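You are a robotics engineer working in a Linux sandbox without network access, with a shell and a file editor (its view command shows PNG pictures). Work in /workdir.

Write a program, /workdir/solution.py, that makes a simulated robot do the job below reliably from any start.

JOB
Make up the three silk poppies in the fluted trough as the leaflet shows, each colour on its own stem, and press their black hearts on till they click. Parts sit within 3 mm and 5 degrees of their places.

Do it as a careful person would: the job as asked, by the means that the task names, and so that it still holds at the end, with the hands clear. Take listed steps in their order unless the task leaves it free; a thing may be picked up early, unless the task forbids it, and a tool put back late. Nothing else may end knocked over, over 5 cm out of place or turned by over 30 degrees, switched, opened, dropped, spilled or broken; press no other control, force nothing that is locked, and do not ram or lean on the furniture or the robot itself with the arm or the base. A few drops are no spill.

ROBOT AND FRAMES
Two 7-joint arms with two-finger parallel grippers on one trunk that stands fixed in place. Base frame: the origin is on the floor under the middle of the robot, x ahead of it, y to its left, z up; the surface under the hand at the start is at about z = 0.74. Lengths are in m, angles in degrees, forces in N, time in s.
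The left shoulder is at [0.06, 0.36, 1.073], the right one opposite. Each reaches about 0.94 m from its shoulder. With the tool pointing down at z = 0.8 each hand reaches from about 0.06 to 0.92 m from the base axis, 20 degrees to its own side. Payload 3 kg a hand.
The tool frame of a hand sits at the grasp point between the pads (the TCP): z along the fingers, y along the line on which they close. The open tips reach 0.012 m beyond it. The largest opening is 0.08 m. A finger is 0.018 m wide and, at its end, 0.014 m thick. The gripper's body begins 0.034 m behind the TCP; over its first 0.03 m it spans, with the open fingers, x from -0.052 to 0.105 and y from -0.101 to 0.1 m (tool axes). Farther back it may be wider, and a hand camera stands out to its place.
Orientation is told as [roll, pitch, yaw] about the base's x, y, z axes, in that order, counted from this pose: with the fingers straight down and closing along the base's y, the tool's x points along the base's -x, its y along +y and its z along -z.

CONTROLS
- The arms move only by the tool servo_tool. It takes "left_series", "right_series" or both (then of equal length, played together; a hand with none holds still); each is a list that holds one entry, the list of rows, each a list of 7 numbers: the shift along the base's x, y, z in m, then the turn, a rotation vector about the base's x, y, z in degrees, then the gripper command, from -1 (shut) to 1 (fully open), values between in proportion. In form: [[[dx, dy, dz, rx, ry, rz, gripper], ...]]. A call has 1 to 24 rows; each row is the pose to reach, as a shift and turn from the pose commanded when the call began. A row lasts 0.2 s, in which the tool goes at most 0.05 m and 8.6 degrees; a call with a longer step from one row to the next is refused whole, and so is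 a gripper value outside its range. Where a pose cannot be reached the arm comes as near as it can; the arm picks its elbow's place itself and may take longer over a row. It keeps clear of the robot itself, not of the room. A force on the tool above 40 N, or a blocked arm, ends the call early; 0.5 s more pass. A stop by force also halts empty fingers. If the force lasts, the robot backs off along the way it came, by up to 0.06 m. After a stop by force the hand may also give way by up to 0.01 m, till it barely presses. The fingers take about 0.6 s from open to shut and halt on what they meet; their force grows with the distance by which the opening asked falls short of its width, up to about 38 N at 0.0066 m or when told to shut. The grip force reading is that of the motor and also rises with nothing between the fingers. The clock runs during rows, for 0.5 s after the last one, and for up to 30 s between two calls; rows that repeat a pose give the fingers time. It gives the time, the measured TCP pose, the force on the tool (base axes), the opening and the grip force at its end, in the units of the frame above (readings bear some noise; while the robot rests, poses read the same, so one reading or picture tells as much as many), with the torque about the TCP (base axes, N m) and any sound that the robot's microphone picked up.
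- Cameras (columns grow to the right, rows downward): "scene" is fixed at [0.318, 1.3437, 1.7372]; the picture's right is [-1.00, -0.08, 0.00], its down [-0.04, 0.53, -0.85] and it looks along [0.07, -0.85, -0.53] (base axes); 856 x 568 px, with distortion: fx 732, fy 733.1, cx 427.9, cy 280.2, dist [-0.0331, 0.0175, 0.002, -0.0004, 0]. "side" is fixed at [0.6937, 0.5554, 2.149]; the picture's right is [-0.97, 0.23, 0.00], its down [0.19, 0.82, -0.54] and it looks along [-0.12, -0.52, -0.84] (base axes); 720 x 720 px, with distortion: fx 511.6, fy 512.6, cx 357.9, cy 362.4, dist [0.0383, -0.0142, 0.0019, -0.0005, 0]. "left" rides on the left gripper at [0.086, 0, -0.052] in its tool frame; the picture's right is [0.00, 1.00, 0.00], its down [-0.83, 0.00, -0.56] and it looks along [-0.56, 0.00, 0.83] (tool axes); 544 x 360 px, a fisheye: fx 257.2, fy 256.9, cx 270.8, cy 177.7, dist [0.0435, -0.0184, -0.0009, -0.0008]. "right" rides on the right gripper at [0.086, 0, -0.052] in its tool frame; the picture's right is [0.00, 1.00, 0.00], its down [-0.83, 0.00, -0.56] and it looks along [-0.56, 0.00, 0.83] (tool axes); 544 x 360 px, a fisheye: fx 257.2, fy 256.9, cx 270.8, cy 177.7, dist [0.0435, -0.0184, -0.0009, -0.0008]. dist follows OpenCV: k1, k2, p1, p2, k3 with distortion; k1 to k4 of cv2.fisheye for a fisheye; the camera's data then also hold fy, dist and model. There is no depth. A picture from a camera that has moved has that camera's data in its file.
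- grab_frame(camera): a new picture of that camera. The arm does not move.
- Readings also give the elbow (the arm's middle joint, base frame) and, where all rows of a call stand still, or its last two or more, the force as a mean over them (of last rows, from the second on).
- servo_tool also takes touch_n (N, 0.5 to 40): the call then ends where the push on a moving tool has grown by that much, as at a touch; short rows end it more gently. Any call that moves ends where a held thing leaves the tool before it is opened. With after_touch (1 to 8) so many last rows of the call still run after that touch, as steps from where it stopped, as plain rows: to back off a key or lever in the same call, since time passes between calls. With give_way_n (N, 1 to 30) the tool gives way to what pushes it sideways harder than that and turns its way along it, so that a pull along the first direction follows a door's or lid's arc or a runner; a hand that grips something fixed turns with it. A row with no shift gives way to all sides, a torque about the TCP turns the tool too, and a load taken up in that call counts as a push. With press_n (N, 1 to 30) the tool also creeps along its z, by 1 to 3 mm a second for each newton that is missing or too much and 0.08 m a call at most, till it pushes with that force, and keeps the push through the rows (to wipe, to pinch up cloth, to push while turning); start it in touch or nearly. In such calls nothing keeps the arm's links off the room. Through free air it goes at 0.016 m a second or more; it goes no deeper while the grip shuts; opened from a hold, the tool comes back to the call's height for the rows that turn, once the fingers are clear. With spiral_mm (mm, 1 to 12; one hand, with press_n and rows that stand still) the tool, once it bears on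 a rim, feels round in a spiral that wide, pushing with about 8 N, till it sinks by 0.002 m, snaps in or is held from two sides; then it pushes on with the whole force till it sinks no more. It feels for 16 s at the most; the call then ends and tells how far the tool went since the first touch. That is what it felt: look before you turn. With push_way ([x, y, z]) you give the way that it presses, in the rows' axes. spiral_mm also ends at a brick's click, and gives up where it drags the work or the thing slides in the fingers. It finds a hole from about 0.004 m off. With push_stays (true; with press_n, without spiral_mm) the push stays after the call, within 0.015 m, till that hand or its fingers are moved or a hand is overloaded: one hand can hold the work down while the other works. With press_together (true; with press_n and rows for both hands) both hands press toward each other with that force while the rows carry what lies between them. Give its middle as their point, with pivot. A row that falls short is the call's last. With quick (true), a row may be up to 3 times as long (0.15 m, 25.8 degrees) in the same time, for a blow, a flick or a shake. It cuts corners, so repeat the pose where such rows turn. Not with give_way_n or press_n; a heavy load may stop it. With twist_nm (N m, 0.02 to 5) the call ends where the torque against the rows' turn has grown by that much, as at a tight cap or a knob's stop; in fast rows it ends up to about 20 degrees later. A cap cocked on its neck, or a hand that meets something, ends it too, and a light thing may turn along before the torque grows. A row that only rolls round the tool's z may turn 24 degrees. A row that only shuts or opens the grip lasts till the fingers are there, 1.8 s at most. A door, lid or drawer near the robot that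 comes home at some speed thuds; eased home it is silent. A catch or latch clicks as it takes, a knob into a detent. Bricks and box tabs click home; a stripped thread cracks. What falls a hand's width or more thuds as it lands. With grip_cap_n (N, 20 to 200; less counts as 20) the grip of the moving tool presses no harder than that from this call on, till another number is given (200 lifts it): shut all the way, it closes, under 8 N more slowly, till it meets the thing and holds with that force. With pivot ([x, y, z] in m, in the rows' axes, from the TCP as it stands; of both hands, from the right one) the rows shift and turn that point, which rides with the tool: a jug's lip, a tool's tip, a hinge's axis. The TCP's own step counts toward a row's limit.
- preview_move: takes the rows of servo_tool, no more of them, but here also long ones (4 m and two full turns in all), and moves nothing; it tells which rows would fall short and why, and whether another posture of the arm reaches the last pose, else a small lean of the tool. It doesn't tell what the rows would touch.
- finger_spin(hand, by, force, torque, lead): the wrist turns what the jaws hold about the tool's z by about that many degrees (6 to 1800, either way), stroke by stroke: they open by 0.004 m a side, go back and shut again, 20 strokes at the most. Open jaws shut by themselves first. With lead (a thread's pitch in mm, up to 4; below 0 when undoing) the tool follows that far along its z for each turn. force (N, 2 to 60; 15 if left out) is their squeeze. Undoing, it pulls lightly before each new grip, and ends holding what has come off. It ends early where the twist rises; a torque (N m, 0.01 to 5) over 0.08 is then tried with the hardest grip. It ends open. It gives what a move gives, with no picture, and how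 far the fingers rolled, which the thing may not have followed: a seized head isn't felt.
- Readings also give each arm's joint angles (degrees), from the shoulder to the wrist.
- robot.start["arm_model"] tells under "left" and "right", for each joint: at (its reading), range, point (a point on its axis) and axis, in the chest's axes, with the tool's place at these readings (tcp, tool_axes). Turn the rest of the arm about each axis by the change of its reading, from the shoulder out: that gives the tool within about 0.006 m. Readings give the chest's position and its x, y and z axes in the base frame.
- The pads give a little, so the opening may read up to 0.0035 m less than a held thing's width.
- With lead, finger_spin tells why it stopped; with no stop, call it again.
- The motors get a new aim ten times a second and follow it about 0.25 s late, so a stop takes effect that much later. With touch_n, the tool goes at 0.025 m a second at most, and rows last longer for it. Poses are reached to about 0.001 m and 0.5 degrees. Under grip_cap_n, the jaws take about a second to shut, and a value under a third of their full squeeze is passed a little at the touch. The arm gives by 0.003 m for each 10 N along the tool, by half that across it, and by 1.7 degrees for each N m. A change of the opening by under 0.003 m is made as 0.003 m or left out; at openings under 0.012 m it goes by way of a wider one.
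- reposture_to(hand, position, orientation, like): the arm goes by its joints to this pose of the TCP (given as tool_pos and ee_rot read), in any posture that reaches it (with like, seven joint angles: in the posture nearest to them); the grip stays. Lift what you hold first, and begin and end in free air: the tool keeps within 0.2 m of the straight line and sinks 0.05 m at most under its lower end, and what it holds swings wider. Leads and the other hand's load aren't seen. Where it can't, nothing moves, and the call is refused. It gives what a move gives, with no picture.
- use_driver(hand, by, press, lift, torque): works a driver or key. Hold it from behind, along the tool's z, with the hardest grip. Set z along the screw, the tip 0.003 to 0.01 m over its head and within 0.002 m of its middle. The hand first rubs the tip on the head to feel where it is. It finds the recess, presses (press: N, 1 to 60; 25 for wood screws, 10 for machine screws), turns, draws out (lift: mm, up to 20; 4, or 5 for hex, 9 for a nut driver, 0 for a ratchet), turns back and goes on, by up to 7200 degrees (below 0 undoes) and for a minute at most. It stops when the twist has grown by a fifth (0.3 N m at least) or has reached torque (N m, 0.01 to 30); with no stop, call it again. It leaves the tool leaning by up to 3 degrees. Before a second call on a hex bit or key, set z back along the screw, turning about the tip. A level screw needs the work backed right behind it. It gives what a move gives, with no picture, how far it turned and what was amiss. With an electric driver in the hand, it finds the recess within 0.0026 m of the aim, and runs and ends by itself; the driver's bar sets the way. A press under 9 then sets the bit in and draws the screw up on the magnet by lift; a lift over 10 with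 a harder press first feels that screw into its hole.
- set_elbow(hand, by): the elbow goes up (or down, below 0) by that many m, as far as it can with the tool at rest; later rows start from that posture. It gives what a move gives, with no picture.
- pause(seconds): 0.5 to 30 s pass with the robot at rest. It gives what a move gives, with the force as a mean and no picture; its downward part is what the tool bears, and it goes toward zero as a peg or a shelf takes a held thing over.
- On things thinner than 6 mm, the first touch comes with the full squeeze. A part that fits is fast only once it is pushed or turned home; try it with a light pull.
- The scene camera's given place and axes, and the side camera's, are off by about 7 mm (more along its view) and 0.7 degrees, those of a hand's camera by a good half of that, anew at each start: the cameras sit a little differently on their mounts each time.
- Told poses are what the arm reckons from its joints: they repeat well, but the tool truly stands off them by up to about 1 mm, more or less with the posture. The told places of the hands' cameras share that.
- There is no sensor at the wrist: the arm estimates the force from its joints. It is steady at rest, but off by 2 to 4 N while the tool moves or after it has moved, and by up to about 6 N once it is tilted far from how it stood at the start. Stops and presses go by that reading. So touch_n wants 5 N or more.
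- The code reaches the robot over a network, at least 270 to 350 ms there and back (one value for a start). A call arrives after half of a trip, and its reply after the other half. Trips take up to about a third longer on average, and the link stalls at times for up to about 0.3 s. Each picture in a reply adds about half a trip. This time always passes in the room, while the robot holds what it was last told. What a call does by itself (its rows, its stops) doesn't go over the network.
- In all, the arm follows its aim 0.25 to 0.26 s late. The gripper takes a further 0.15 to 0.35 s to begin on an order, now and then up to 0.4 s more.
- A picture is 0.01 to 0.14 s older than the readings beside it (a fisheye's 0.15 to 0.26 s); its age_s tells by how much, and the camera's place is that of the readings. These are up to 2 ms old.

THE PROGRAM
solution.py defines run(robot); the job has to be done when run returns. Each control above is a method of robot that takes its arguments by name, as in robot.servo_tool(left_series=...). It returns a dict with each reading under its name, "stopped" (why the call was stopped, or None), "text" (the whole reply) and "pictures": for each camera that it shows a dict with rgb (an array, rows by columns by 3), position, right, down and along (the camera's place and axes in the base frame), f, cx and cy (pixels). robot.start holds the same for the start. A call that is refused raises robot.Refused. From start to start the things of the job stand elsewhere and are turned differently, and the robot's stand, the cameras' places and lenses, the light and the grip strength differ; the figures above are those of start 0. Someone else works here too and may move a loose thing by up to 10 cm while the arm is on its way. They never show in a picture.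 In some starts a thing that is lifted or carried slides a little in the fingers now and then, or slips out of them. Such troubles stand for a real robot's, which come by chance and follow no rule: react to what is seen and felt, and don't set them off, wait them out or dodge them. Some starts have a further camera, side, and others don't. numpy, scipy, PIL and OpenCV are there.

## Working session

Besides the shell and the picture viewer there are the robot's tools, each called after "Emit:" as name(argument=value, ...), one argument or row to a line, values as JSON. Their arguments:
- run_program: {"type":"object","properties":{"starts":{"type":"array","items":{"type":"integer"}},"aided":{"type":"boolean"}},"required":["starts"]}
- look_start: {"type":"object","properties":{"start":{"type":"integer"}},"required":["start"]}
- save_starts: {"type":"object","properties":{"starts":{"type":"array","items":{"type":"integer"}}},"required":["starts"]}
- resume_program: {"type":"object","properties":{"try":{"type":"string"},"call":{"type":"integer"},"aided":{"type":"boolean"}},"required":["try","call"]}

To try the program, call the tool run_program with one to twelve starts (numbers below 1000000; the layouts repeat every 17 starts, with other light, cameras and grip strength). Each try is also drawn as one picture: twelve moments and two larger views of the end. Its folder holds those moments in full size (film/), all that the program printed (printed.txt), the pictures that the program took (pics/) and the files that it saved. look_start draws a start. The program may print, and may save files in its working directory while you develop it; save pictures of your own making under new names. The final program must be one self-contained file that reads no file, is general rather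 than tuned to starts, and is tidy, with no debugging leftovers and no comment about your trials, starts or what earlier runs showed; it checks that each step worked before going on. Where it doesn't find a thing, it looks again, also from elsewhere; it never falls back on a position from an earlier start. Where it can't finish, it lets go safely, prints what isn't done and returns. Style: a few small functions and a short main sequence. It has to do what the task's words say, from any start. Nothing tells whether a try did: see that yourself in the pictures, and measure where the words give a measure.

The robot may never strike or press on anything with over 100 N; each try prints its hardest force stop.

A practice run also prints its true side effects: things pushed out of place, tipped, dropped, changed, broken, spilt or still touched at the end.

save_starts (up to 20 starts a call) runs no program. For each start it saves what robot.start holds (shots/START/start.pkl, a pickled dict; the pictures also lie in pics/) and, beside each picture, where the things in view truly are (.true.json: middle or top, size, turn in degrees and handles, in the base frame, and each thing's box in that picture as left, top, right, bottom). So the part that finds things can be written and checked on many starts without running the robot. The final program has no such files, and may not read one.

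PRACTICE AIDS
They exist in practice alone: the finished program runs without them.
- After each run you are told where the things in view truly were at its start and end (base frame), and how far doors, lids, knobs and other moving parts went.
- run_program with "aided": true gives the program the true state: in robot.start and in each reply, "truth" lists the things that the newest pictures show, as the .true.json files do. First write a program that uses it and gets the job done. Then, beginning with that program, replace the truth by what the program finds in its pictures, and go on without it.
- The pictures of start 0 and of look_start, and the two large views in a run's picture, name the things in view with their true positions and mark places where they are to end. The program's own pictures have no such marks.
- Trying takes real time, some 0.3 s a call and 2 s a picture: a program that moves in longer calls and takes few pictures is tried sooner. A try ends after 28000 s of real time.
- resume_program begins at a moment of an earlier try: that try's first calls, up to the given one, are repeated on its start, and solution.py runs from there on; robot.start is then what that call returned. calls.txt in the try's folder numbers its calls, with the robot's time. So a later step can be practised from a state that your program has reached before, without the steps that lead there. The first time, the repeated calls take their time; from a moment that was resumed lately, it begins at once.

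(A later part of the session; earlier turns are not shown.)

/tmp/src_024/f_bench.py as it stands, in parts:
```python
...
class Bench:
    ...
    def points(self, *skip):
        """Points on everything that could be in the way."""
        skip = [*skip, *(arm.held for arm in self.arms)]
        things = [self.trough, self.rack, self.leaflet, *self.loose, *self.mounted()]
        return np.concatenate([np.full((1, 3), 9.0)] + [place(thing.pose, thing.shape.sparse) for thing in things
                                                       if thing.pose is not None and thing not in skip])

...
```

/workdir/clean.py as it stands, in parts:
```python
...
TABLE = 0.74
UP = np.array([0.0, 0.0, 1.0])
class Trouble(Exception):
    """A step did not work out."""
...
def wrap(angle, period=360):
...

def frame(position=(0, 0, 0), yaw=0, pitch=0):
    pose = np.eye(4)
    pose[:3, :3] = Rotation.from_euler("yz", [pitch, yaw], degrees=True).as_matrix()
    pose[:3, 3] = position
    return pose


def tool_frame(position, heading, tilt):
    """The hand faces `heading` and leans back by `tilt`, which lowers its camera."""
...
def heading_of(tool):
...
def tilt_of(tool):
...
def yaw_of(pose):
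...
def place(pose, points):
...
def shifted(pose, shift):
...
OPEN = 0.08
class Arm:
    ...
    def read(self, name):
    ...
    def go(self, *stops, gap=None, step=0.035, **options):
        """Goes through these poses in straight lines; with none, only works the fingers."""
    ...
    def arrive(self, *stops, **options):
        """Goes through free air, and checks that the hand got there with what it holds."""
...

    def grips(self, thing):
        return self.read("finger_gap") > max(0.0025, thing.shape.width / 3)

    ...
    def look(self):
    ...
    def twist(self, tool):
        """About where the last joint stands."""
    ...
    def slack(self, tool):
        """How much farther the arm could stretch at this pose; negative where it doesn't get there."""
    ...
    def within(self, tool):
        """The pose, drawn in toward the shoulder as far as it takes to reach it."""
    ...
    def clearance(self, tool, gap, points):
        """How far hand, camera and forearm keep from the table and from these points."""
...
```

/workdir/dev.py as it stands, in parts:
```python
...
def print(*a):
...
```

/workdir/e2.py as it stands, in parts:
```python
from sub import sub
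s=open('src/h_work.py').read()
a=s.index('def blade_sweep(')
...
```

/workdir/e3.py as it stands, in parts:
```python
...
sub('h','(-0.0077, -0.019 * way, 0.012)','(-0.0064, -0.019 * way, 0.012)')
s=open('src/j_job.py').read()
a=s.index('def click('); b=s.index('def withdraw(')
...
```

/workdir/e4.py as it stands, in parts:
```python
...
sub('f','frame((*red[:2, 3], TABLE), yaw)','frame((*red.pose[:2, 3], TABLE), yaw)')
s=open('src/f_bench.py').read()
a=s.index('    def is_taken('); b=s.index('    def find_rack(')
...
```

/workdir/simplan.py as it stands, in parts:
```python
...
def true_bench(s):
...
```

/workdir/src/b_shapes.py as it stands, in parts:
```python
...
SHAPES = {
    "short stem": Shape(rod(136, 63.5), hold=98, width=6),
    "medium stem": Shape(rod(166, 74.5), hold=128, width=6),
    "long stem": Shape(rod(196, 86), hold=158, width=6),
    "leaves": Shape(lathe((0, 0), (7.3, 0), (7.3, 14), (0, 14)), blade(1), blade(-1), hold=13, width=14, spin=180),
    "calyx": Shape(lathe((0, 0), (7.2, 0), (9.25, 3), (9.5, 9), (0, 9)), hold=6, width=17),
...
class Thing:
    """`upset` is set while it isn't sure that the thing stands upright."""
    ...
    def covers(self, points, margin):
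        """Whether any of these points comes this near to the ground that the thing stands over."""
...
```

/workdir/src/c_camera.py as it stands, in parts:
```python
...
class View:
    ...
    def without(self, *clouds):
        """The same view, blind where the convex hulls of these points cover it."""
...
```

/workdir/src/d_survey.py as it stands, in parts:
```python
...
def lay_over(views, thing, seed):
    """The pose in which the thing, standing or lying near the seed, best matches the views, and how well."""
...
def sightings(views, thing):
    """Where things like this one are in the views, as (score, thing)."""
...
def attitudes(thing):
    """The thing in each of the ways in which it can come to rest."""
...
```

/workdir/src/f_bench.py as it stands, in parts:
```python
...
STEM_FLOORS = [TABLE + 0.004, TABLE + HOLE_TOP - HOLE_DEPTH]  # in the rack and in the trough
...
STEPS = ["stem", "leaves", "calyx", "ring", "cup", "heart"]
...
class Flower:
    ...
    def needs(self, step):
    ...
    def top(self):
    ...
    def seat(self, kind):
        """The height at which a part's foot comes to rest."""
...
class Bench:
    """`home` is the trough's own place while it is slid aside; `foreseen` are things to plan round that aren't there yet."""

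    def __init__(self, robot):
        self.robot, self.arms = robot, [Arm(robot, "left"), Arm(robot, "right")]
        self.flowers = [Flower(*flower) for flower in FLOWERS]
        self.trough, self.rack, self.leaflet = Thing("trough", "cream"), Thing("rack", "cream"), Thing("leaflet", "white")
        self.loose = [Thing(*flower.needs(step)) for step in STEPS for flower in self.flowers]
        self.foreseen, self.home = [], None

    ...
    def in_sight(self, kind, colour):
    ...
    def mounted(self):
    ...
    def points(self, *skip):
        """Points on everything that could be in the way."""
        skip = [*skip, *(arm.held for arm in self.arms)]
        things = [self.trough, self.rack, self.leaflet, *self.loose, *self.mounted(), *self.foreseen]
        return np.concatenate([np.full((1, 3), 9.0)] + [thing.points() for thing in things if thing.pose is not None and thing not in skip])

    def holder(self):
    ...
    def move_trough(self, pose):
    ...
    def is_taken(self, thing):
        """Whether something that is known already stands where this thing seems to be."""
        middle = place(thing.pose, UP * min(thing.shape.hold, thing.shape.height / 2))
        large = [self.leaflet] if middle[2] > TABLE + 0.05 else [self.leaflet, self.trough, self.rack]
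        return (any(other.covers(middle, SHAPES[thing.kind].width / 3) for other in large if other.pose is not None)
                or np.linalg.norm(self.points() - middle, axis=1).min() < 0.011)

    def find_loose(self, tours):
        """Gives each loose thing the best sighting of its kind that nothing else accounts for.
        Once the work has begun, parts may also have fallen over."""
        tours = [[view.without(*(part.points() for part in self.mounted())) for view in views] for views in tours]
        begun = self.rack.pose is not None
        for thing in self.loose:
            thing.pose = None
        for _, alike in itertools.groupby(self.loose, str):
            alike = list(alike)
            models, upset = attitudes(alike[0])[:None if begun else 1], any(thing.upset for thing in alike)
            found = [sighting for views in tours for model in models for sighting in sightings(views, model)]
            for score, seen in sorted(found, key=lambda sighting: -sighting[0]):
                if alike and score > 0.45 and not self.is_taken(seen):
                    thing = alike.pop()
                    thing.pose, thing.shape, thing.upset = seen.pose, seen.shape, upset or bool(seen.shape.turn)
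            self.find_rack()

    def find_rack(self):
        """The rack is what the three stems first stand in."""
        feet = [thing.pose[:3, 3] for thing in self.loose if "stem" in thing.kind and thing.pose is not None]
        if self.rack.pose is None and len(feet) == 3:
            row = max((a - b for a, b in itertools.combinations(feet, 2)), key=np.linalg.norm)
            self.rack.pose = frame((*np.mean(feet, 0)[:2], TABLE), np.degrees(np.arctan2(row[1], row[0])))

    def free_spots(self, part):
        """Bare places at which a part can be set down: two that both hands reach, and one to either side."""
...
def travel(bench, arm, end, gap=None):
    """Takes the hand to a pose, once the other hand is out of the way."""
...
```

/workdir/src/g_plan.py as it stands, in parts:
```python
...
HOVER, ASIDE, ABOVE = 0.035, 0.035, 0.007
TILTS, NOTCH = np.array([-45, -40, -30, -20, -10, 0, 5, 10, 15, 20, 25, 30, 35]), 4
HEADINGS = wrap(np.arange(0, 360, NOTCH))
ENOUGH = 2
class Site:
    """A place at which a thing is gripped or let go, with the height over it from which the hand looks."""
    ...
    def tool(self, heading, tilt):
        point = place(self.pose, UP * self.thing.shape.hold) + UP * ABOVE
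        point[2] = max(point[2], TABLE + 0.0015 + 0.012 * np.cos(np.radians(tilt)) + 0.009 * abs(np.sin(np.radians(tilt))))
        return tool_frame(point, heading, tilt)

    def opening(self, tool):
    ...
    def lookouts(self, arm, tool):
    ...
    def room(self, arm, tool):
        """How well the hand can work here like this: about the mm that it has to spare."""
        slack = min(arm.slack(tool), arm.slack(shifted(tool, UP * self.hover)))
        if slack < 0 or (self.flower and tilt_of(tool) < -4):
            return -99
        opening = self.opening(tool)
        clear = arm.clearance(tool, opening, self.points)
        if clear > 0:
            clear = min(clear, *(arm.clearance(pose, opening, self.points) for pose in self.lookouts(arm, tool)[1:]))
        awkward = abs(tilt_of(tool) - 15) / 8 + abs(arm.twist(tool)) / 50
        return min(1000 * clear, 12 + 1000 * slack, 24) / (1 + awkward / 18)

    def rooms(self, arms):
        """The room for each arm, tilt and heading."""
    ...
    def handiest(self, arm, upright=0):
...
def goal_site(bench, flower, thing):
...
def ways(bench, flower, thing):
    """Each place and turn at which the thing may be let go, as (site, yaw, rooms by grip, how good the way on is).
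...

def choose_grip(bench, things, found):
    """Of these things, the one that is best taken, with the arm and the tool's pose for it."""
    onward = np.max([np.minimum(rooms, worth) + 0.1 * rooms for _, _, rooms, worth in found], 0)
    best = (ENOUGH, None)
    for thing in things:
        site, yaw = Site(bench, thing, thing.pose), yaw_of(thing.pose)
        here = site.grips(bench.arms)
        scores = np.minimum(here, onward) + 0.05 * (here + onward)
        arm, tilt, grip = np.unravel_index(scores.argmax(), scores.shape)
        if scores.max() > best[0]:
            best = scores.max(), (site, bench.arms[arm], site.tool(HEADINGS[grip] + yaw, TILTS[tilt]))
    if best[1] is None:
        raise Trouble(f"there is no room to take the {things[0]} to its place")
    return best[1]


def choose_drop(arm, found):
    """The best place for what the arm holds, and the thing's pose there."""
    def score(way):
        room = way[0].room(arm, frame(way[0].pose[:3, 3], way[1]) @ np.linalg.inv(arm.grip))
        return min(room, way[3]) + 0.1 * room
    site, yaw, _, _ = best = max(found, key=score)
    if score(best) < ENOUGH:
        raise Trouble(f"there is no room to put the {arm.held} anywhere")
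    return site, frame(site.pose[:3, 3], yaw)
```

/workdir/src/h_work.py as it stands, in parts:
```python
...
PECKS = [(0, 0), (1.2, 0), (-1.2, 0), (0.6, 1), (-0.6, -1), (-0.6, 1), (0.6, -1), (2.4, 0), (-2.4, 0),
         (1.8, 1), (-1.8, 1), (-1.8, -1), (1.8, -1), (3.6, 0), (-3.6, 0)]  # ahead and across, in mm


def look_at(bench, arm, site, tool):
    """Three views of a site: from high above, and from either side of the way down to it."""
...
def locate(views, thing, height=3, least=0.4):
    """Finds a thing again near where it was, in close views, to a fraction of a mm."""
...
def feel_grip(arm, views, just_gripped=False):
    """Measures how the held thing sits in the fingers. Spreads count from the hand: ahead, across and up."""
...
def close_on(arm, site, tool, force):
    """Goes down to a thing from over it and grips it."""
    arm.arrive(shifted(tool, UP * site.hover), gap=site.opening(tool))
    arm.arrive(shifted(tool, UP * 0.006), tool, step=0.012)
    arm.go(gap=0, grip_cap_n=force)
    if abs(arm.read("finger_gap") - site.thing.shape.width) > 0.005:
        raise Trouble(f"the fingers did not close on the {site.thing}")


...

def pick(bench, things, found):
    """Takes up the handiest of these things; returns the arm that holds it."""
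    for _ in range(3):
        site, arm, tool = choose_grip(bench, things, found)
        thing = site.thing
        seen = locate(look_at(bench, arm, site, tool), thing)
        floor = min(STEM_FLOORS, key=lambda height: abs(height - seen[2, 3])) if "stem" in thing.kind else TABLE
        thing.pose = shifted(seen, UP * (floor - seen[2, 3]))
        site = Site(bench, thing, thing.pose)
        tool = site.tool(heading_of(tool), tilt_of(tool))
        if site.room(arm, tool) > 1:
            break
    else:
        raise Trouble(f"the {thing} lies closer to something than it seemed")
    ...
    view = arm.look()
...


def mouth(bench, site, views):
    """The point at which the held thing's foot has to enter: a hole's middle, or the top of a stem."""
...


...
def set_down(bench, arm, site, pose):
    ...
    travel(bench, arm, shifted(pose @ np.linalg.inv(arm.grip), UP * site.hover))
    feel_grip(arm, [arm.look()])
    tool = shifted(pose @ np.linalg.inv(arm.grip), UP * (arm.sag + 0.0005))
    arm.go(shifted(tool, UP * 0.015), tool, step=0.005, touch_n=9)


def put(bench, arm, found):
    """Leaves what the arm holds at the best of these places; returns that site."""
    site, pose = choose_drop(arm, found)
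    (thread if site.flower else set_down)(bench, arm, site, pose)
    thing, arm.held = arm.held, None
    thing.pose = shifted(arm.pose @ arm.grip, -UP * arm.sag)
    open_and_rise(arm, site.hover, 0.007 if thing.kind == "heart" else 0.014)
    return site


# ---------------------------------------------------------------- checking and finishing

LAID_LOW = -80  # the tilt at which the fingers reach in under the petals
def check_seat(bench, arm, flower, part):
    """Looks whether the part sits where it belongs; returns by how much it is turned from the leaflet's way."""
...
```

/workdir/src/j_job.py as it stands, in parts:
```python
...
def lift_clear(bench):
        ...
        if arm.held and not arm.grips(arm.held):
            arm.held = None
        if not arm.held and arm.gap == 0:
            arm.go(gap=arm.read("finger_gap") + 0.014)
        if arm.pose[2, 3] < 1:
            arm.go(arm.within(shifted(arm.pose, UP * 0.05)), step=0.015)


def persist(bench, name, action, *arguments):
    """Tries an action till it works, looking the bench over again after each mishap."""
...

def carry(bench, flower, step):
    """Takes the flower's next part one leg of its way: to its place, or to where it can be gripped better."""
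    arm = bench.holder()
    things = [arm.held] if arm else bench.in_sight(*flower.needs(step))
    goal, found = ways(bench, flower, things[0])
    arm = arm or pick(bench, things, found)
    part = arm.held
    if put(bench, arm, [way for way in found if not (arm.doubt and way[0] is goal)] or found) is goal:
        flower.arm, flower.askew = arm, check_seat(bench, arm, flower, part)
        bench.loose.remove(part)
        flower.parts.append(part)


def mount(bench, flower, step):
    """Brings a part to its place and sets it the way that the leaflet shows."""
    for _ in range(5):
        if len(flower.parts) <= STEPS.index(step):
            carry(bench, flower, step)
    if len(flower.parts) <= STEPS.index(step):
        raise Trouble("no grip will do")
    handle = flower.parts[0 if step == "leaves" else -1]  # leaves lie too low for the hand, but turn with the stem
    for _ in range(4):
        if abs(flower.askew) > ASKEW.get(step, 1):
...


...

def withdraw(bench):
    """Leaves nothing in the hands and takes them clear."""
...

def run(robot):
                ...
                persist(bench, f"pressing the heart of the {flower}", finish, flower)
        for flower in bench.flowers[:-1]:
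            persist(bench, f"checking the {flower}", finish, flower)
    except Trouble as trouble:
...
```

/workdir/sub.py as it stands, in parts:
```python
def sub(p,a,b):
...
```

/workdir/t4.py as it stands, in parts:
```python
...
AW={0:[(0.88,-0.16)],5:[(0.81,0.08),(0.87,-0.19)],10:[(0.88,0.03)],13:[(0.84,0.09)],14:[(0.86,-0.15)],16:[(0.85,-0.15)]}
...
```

View /workdir/v/o.png

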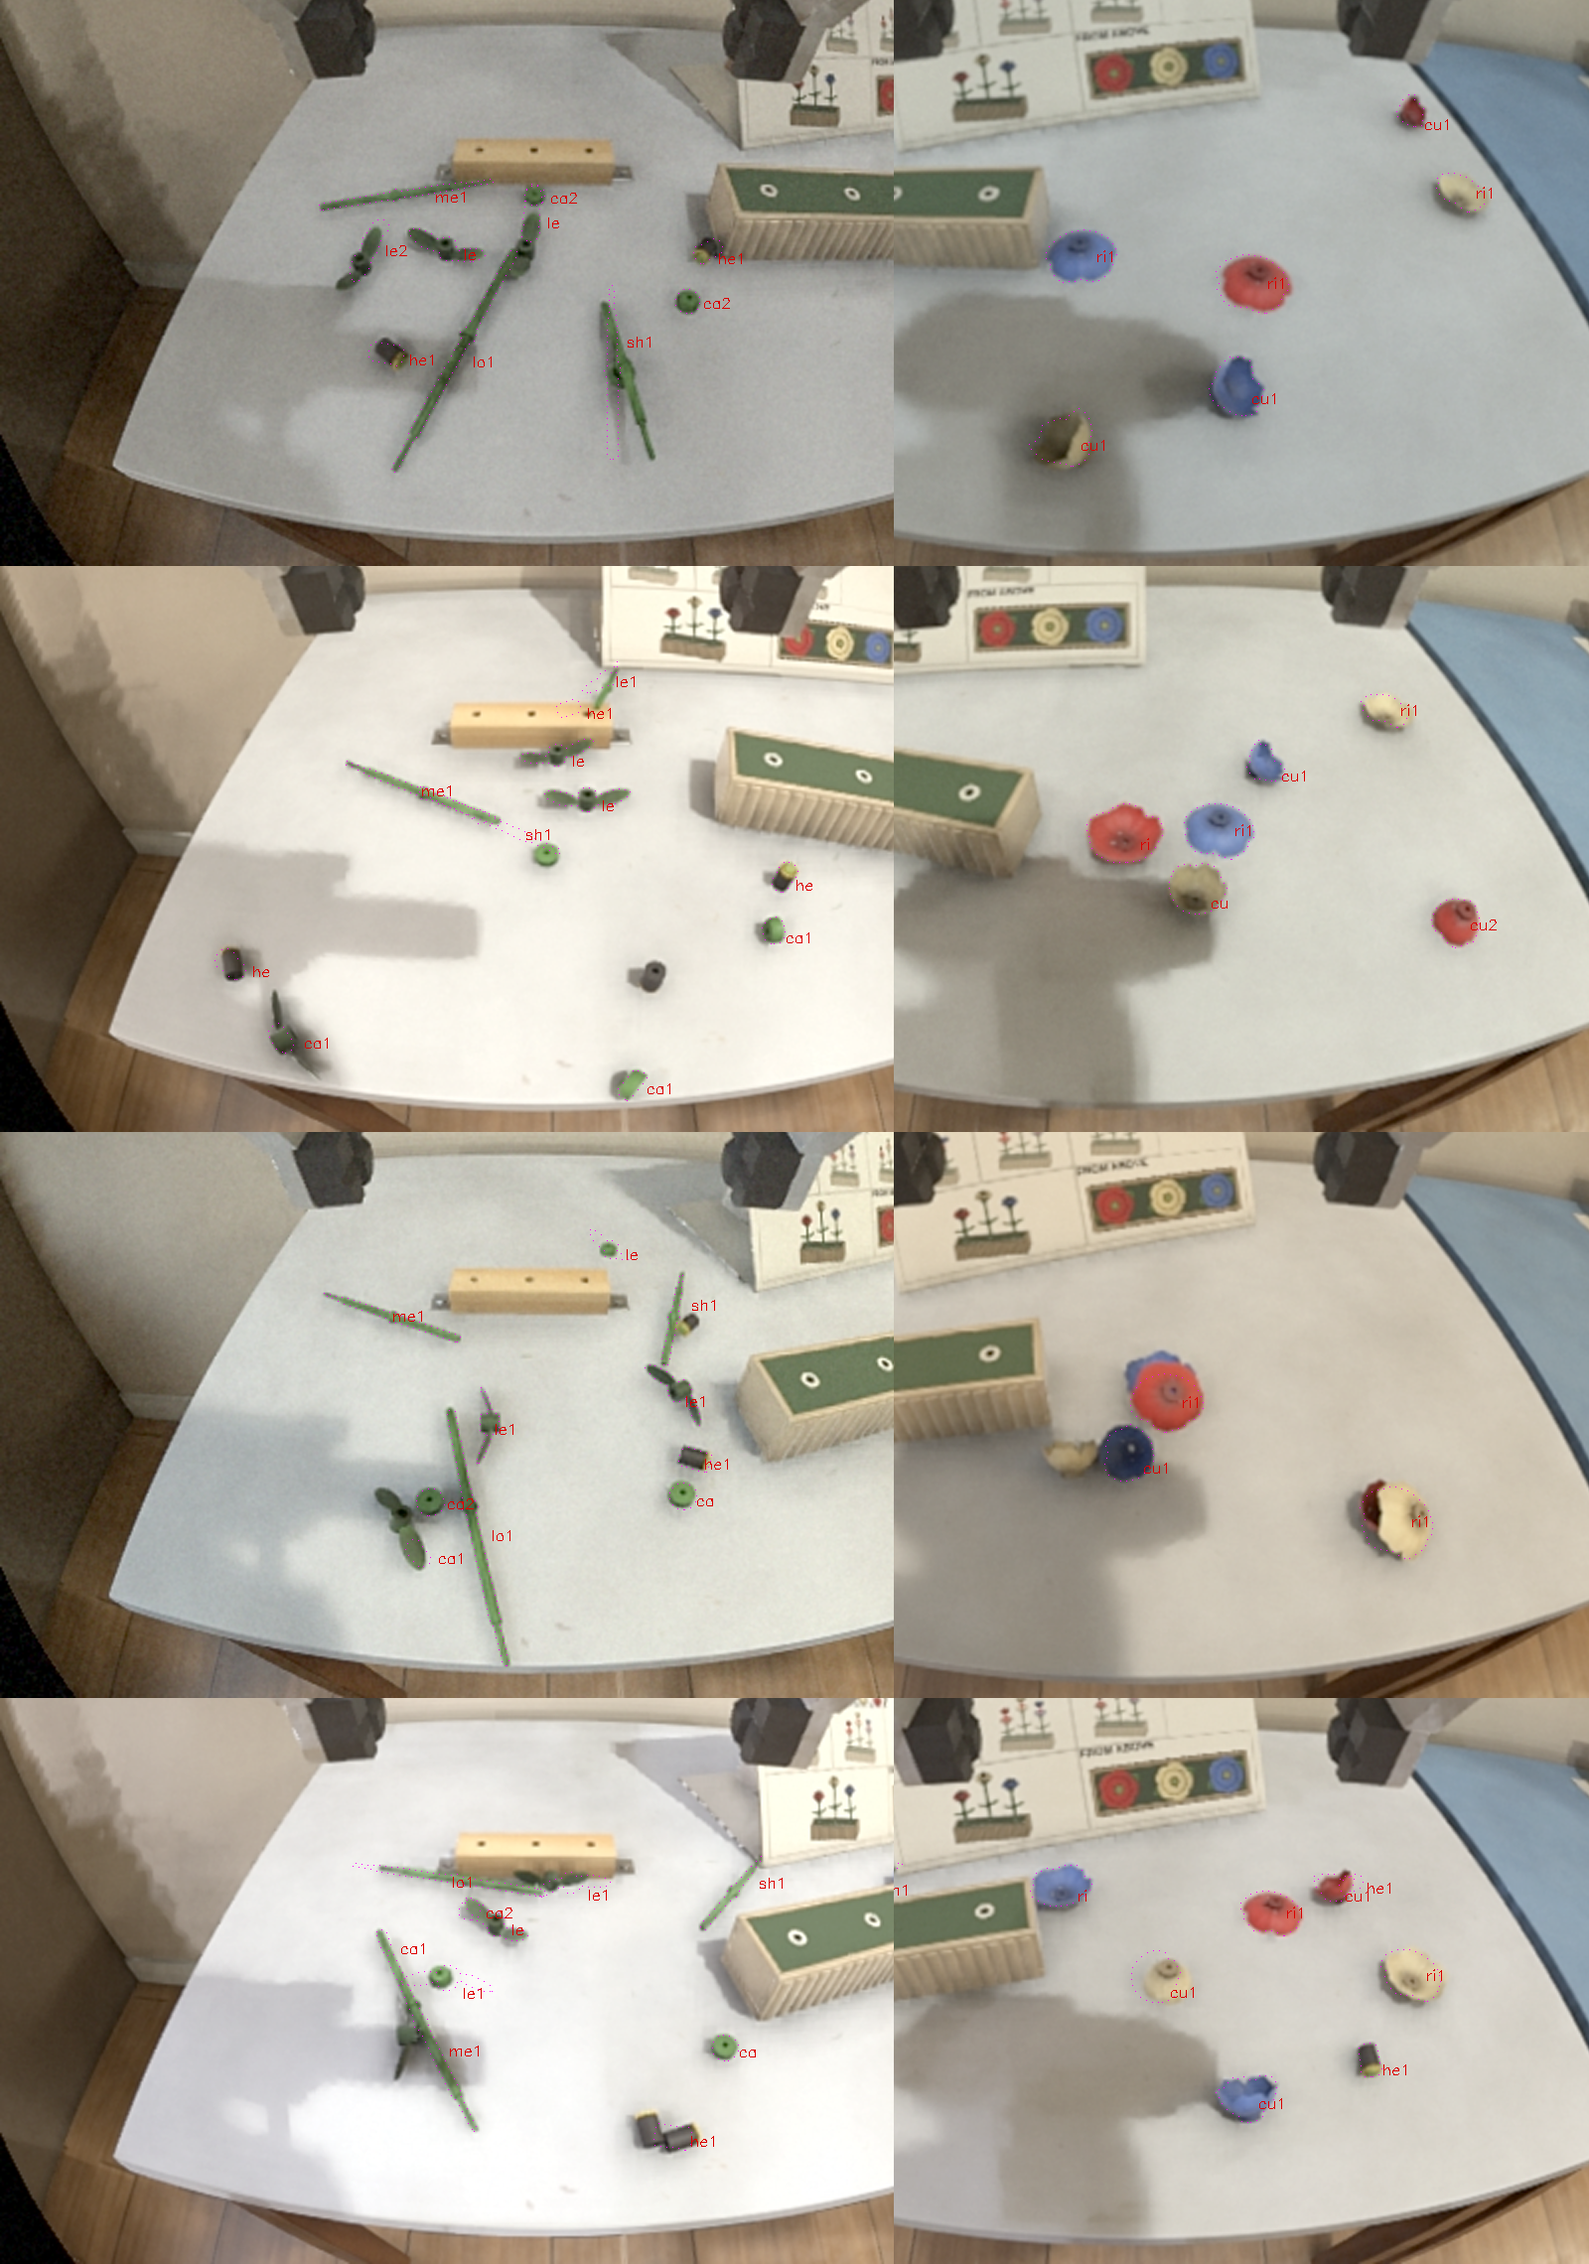

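```bash
cd /workdir && cat > e5.py <<'EOF'
from sub import sub
s=open('src/f_bench.py').read()
a=s.index('    def find_loose('); b=s.index('    def find_rack(')
s=s[:a]+'''    def find_loose(self, tours):
        """Gives each loose thing the best sighting of its kind that nothing else accounts for.
        Those that may have fallen over come last, and are looked for in every attitude."""
        tours = [[view.without(*(part.points() for part in self.mounted())) for view in views] for views in tours]
        upset = {str(thing) for thing in self.loose if thing.upset}
        for thing in self.loose:
            thing.pose, thing.upset = None, True
        for name, alike in itertools.groupby(sorted(self.loose, key=lambda thing: str(thing) in upset), str):
            alike = list(alike)
            models = attitudes(alike[0])[:None if name in upset else 1]
            found = [sighting for views in tours for model in models for sighting in sightings(views, model)]
            for score, seen in sorted(found, key=lambda sighting: -sighting[0]):
                if alike and score > 0.45 and not self.is_taken(seen):
                    thing = alike.pop()
                    thing.pose, thing.shape, thing.upset = seen.pose, seen.shape, name in upset
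            self.find_rack()

'''+s[b:]
open('src/f_bench.py','w').write(s)
sub('f','''    """`home` is the trough's own place while it is slid aside; `foreseen` are things to plan round that aren't there yet."""''',
'''    """`home` is the trough's own place while it is slid aside; `mirages` are places where a part only seemed to be."""''')
sub('f','self.foreseen, self.home = [], None','self.home, self.mirages = None, []')
sub('f',', *self.mounted(), *self.foreseen]',', *self.mounted()]')
sub('f','''np.linalg.norm(self.points() - middle, axis=1).min() < 0.011)''','''np.linalg.norm(np.vstack([self.points(), *self.mirages]) - middle, axis=1).min() < 0.011)''')

sub('g','''        point = place(self.pose, UP * self.thing.shape.hold) + UP * ABOVE
        point[2] = max(point[2], TABLE + 0.0015 + 0.012 * np.cos(np.radians(tilt)) + 0.009 * abs(np.sin(np.radians(tilt))))
        return tool_frame(point, heading, tilt)
''','''        """The grip from just above; a part that has fallen is taken with the lowest corner of the fingertips."""
        shape = self.thing.shape
        tool = tool_frame(place(self.pose, UP * shape.hold) + UP * ABOVE, heading, tilt)
        corner = place(tool, (0.009 * np.sign(tilt), 0, 0.012))
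        if shape.turn:
            return shifted(tool, (*self.pose[:2, 3], TABLE + max(0.0003, shape.hold - 0.008)) - corner)
        return shifted(tool, UP * max(TABLE + 0.0015 - corner[2], 0))
''')
sub('g','for pose in self.lookouts(arm, tool)[1:]))','for pose in self.lookouts(arm, tool)[int(tilt_of(tool) > -4):]))')
s=open('src/g_plan.py').read()
a=s.index('def choose_grip('); b=s.index('def choose_drop(')
s=s[:a]+'''def choose_grip(bench, things, found):
    """Of these things, the one that is best taken, as (score, site, arm, tool)."""
    onward = np.max([np.minimum(rooms, worth) + 0.1 * rooms for _, _, rooms, worth in found], 0)
    choices = []
    for thing in things:
        site = Site(bench, thing, thing.pose)
        here = site.grips(bench.arms)
        scores = np.minimum(here, onward) + 0.05 * (here + onward)
        arm, tilt, grip = np.unravel_index(scores.argmax(), scores.shape)
        choices.append((scores.max(), site, bench.arms[arm], site.tool(HEADINGS[grip] + yaw_of(thing.pose), TILTS[tilt])))
    return best_of(choices)


def righted_grip(thing, tool):
    """How a fallen part will sit in this tool, counted in the frame that it has once it is turned up."""
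    lying = frame(place(thing.pose, UP * thing.shape.hold), heading_of(tool) + 180 * (tilt_of(tool) > 0), thing.shape.turn)
    return np.linalg.inv(tool) @ lying @ frame(-UP * thing.shape.righted.hold)


def choose_righting(bench, thing, stations):
    """The best grip on a fallen part, as (score, site, arm, tool): the hand leans one way to take it,
    and the other way to put it down at one of these sites."""
    site, choices = Site(bench, thing, thing.pose), []
    for arm, tilt in itertools.product(bench.arms, [*range(-58, -8, 3), *range(10, 38, 3)]):
        tools = [site.tool(yaw_of(thing.pose) + side + 180 * (tilt > 0), tilt) for side in range(0, 360, thing.shape.spin // 2 % 180 or 360 if thing.shape.spin else 12)]
        here, tool = best_of((site.room(arm, tool), tool) for tool in tools)
        upright = np.linalg.inv(righted_grip(thing, tool))
        onward = max(station.room(arm, frame(station.pose[:3, 3], yaw) @ upright) for station in stations for yaw in HEADINGS[::2])
        choices.append((min(here, onward) + 0.05 * (here + onward), site, arm, tool))
    return best_of(choices)


'''+s[b:]+'''

def choose_trough_grip(bench, shift):
    """The best grip for sliding the trough by this much, as (room, arm, tool): across its middle, or across an end."""
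    trough, others = bench.trough, bench.points(bench.trough, *bench.mounted())
    passing = np.concatenate([others - share * shift for share in np.linspace(0.1, 1, 10)])
    if trough.covers(passing, 0.004) or (trough.points() + shift)[:, 0].min() < 0.575:
        return -99, None, None
    points, choices = np.concatenate([bench.points(), passing]), []
    for arm, along, side, tilt in itertools.product(bench.arms, (0, -0.116, 0.116), (0, 180), (10, 30, 44, 48)):
        tool = tool_frame(place(trough.pose, (along, 0, 0.051)), yaw_of(trough.pose) + side, tilt)
        room = min(arm.clearance(tool, OPEN, points), arm.slack(tool), arm.slack(shifted(tool, shift)))
        choices.append((min(1000 * room, 5) - abs(arm.twist(tool)) / 500 - tilt / 200, arm, tool))
    return best_of(choices)
'''
open('src/g_plan.py','w').write(s)
sub('g','''for side in range(0, 360, thing.shape.spin // 2 % 180 or 360 if thing.shape.spin else 12)]''','''for side in sides]''')
sub('g','''    site, choices = Site(bench, thing, thing.pose), []
    for arm, tilt in''','''    site, choices = Site(bench, thing, thing.pose), []
    sides = range(0, 360, {360: 360, 72: 36, 0: 12}[thing.shape.spin])
    for arm, tilt in''')
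sub('a','''def frame(position''','''def best_of(choices):
    """Of these tuples, the one with the highest first entry."""
    return max(choices, key=lambda choice: choice[0])


def frame(position''')

s=open('src/h_work.py').read()
a=s.index('def pick('); b=s.index('def mouth(')
s=s[:a]+'''def slide(bench, shift):
    """Slides the trough over the table."""
    room, arm, tool = choose_trough_grip(bench, shift)
    if room < ENOUGH:
        raise Trouble("there is no room to slide the trough")
    travel(bench, arm, shifted(tool @ frame((0, 0, -0.06)), UP * 0.07), OPEN)
    seen = locate([arm.look()], Thing("foam", "green", bench.trough.pose), 0.3, 0.25)
    tool = shifted(tool, bench.trough.pose[:3, 1] * (bench.trough.pose[:3, 1] @ (seen - bench.trough.pose)[:3, 3]))
    arm.arrive(tool @ frame((0, 0, -0.06)), tool, step=0.012)
    arm.squeeze(bench.trough, 20)
    arm.arrive(shifted(tool, shift), step=0.005)
    bench.move_trough(shifted(bench.trough.pose, shift))
    arm.go(gap=OPEN)
    arm.arrive(arm.pose @ frame((0, 0, -0.06)), step=0.012)


def make_room(bench, choose, least):
    """Slides the trough aside if that makes for a better grip, and no farther than it takes."""
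    here, best = bench.trough.pose, (least, None)
    for shift in SLIDES:
        if best[0] < 10 and choose_trough_grip(bench, shift)[0] > ENOUGH:
            bench.move_trough(shifted(here, shift))
            best = best_of([best, (choose()[0], shift)])
            bench.move_trough(here)
    if best[1] is not None:
        bench.home = here if bench.home is None else bench.home
        slide(bench, best[1])
        raise Trouble("the trough was in the way and has been slid aside")


def grasp(bench, choose):
    """Looks closely at the thing that `choose` picks out and grips it; returns the arm, the site and the pose seen."""
    for _ in range(3):
        score, site, arm, tool = choose()
        if score < 5:
            make_room(bench, choose, max(score + 2, ENOUGH))
        thing = site.thing
        if score < ENOUGH:
            raise Trouble(f"there is no room to take the {thing} to its place")
        seen = locate(look_at(bench, arm, site, tool), thing, least=0.25 if thing.upset else 0.4)
        floors = STEM_FLOORS if "stem" in thing.kind and not thing.upset else [TABLE]
        thing.pose = shifted(seen, UP * min(np.subtract(floors, seen[2, 3]), key=abs))
        heading = heading_of(tool) + wrap(yaw_of(seen) - yaw_of(site.pose), 36) * (thing.shape.spin == 360)
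        site = Site(bench, thing, thing.pose)
        tool = site.tool(heading, tilt_of(tool))
        if site.room(arm, tool) > 1:
            close_on(arm, site, tool, 20 if SHAPES[thing.kind].spin else 200)
            arm.held, arm.doubt = thing, False
            return arm, site, seen
    raise Trouble(f"the {thing} lies closer to something than it seemed")


def pick(bench, things, found):
    """Takes up the handiest of these things."""
    arm, site, seen = grasp(bench, lambda: choose_grip(bench, things, found))
    view = arm.look()
    arm.grip = np.linalg.inv(view.tool) @ seen
    arm.grip[1, 3] -= place(arm.grip, UP * arm.held.shape.hold)[1]
    feel_grip(arm, [view], just_gripped=True)
    arm.sag = (view.tool @ arm.grip - site.pose)[2, 3]
    arm.arrive(shifted(arm.pose, UP * site.hover), step=0.015)


def examine(bench, thing):
    """Looks from close by how a part lies that may have fallen over."""
    site = Site(bench, thing, thing.pose, hover=0.05)
    arm = max(bench.arms, key=lambda arm: site.rooms([arm]).max())
    views = look_at(bench, arm, site, site.handiest(arm))
    score, pose, shape = best_of((score + share, pose, model.shape) for model in attitudes(thing)
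                                 for pose, score, share in [lay_over(views, model, thing.pose[:3, 3])])
    if score < 0.8:
        bench.mirages.append(place(thing.pose, UP * thing.shape.hold))
        raise Trouble(f"the {thing} is not where it seemed to be")
    thing.pose, thing.shape, thing.upset = pose, shape, bool(shape.turn)


def pick_fallen(bench, flower, thing):
    """Takes up a part that has fallen over. A stem can go straight to its hole; the others are first stood on the table."""
    righted, is_stem = Thing(thing.kind, thing.colour, shape=thing.shape.righted), "stem" in thing.kind
    arm, site, _ = grasp(bench, lambda: choose_righting(bench, thing, [goal_site(bench, flower, righted)] if is_stem else
                                                        [Site(bench, righted, frame(spot)) for spot in bench.free_spots(thing)]))
    arm.grip, arm.sag, arm.doubt = righted_grip(thing, arm.pose), 0, not is_stem
    thing.shape = righted.shape
    arm.arrive(shifted(arm.pose, UP * site.hover), step=0.01)


'''+s[b:]
open('src/h_work.py','w').write(s)
sub('h','''    arm.go(gap=0, grip_cap_n=force)
    if abs(arm.read("finger_gap") - site.thing.shape.width) > 0.005:
        raise Trouble(f"the fingers did not close on the {site.thing}")
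''','''    arm.squeeze(site.thing, force)
''')
sub('e','''    def grips(self, thing):''','''    def squeeze(self, thing, force):
        self.go(gap=0, grip_cap_n=force)
        if abs(self.read("finger_gap") - thing.shape.width) > 0.005:
            raise Trouble(f"the fingers did not close on the {thing}")

    def grips(self, thing):''')
sub('h','''# ahead and across, in mm
''','''# ahead and across, in mm
SLIDES = sorted((np.array([x, y, 0]) / 100 for x in range(-12, 5, 4) for y in range(-16, 17, 4) if x or y), key=np.linalg.norm)
''')
sub('h','''    feel_grip(arm, [arm.look()])
    tool = shifted(pose''','''    if not arm.held.upset:
        feel_grip(arm, [arm.look()])
    tool = shifted(pose''')
sub('h','''    """Leaves what the arm holds at the best of these places; returns that site."""
    site, pose = choose_drop(arm, found)
    (thread if site.flower else set_down)(bench, arm, site, pose)
    thing, arm.held = arm.held, None
    thing.pose = shifted(arm.pose @ arm.grip, -UP * arm.sag)
''','''    """Leaves what the arm holds at the best of these places; returns that site.
    A part that slips out right over its place may well have landed there."""
    thing, (site, pose) = arm.held, choose_drop(arm, found)
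    try:
        (thread if site.flower else set_down)(bench, arm, site, pose)
    except Trouble:
        if arm.grips(thing) or np.linalg.norm((arm.pose @ arm.grip - pose)[:2, 3]) > 0.01:
            raise
        thing.upset = True
    thing.pose, arm.held = shifted(arm.pose @ arm.grip, -UP * arm.sag), None
''')

s=open('src/j_job.py').read()
a=s.index('def carry('); b=s.index('def mount(')
s=s[:a]+'''def carry(bench, flower, step):
    """Takes the flower's next part one leg of its way: to its place, or to where it can be gripped better."""
    for thing in [] if bench.holder() else bench.in_sight(*flower.needs(step)):
        if thing.upset and not bench.holder():
            examine(bench, thing)
            if thing.upset:
                pick_fallen(bench, flower, thing)
    things = [bench.holder().held] if bench.holder() else bench.in_sight(*flower.needs(step))
    goal, found = ways(bench, flower, things[0])
    if not bench.holder():
        pick(bench, things, found)
    arm = bench.holder()
    part = arm.held
    if put(bench, arm, [way for way in found if not (arm.doubt and way[0] is goal)] or found) is goal:
        part.shape, part.upset = SHAPES[part.kind], True
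        flower.arm, flower.askew = arm, check_seat(bench, arm, flower, part)
        part.upset = False
        bench.loose.remove(part)
        flower.parts.append(part)


'''+s[b:]
open('src/j_job.py','w').write(s)
sub('j','''    for _ in range(5):
        if len(flower.parts)''','''    for _ in range(7):
        if len(flower.parts)''')
sub('j','''            arm.held = None
''','''            arm.held.upset, arm.held = True, None
''')
sub('j','''        if arm.pose[2, 3] < 1:
            arm.go(arm.within(shifted(arm.pose, UP * 0.05)), step=0.015)
''','''        if arm.pose[2, 3] < 1:
            away = UP if abs(tilt_of(arm.pose)) < 42 or arm.held else -arm.pose[:3, 2]
            arm.go(arm.within(shifted(arm.pose, away * 0.05)), step=0.015)
''')
sub('j','''def withdraw(bench):''','''def slide_home(bench):
    if bench.home is not None:
        slide(bench, (bench.home - bench.trough.pose)[:3, 3])
        bench.home = None


def withdraw(bench):''')
sub('j','''        for flower in bench.flowers[:-1]:
''','''        persist(bench, "sliding the trough back", slide_home)
        for flower in bench.flowers:
''')
EOF
python3 e5.py && ./mk.sh && cat > t18.py <<'EOF'
from simplan import *
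from t4 import AW
def sim2(s,b=None):
    b=b or true_bench(s); out=''; t0=time.time()
    G=make_room.__globals__
    def slide(bench,shift):
        r,arm,tool=choose_trough_grip(bench,shift); nonlocal out; out+=' SLIDE%s %s h%.0f t%.0f r%.1f'%(np.rint(shift[:2]*100).astype(int).tolist(),arm.side[0],heading_of(tool),tilt_of(tool),r); bench.move_trough(shifted(bench.trough.pose,shift))
    G['slide']=slide
    for step in STEPS[:-1]:
        out+=' | '+step[:2]
        for f in b.flowers:
            c=[t for t in b.loose if (t.kind,t.colour)==f.needs(step)]; th=c[0]
            hard=[t for t in c if any(np.linalg.norm(t.pose[:2,3]-p)<0.03 for p in AW.get(s,[]))]
            easy=[t for t in c if t not in hard]
            if easy: th=easy[0]; pose=goal_site(b,f,th).pose
            else:
              for leg in range(4):
                goal,found=ways(b,f,th); ch=lambda:choose_grip(b,[th],found); sc,site,arm,tool=ch()
                if sc<5:
                    try: make_room(b,ch,max(sc+2,ENOUGH))
                    except Trouble: continue
                if sc<ENOUGH: out+=' !!(%.2f,%.2f)'%tuple(th.pose[:2,3]); pose=goal.pose; break
                arm.held=th; arm.grip=np.linalg.inv(tool)@th.pose; to,pose=choose_drop(arm,found); t2=pose@np.linalg.inv(arm.grip); arm.held=None
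                out+=' >%s%.0f(h%.0f t%.0f),%.0f'%(arm.side[0],site.room(arm,tool),heading_of(tool),tilt_of(tool),to.room(arm,t2)); th.pose=pose
                if to is goal: break
            b.loose.remove(th); th.pose=pose
            if step!='stem': th.pose=frame((*f.top()[:2],f.seat(th.kind)),yaw_of(pose))
            f.parts.append(th)
    if b.home is not None: slide(b,(b.home-b.trough.pose)[:3,3])
    print(s,round(time.time()-t0),out,flush=True)
if __name__=='__main__':
    for s in sys.argv[1:]: sim2(int(s))
EOF
export OMP_NUM_THREADS=1; (timeout 560 python3 t18.py 0 5 10 & timeout 560 python3 t18.py 13 14 16; wait)
```

```text
1441 clean.py
0 32  | st | le | ca | ri SLIDE[0, 8] l h-71 t44 r4.6 >r12(h-115 t-40),16 >l22(h-24 t25),22 | cu SLIDE[0, -8] l h-71 t44 r4.6
13 32  | st | le SLIDE[-4, -12] l h-94 t44 r4.6 >l21(h27 t25),22 >l23(h4 t15),23 | ca | ri | cu SLIDE[4, 12] l h-94 t44 r4.6
14 18  | st | le | ca | ri SLIDE[-4, 4] l h-102 t44 r4.6 >r11(h69 t20),23 | cu SLIDE[4, -4] l h-102 t44 r4.6
5 31  | st | le SLIDE[0, -4] l h-87 t44 r4.6 >l18(h-89 t20),22 | ca | ri SLIDE[-4, 0] l h-87 t44 r4.6 >r11(h55 t20),22 | cu SLIDE[4, 4] l h-87 t44 r4.6
16 17  | st | le | ca | ri SLIDE[-8, 0] l h-86 t44 r4.6 >r13(h84 t25),20 | cu SLIDE[8, 0] l h-86 t44 r4.6
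10 11  | st | le !!(0.88,0.03) | ca | ri | cu
```

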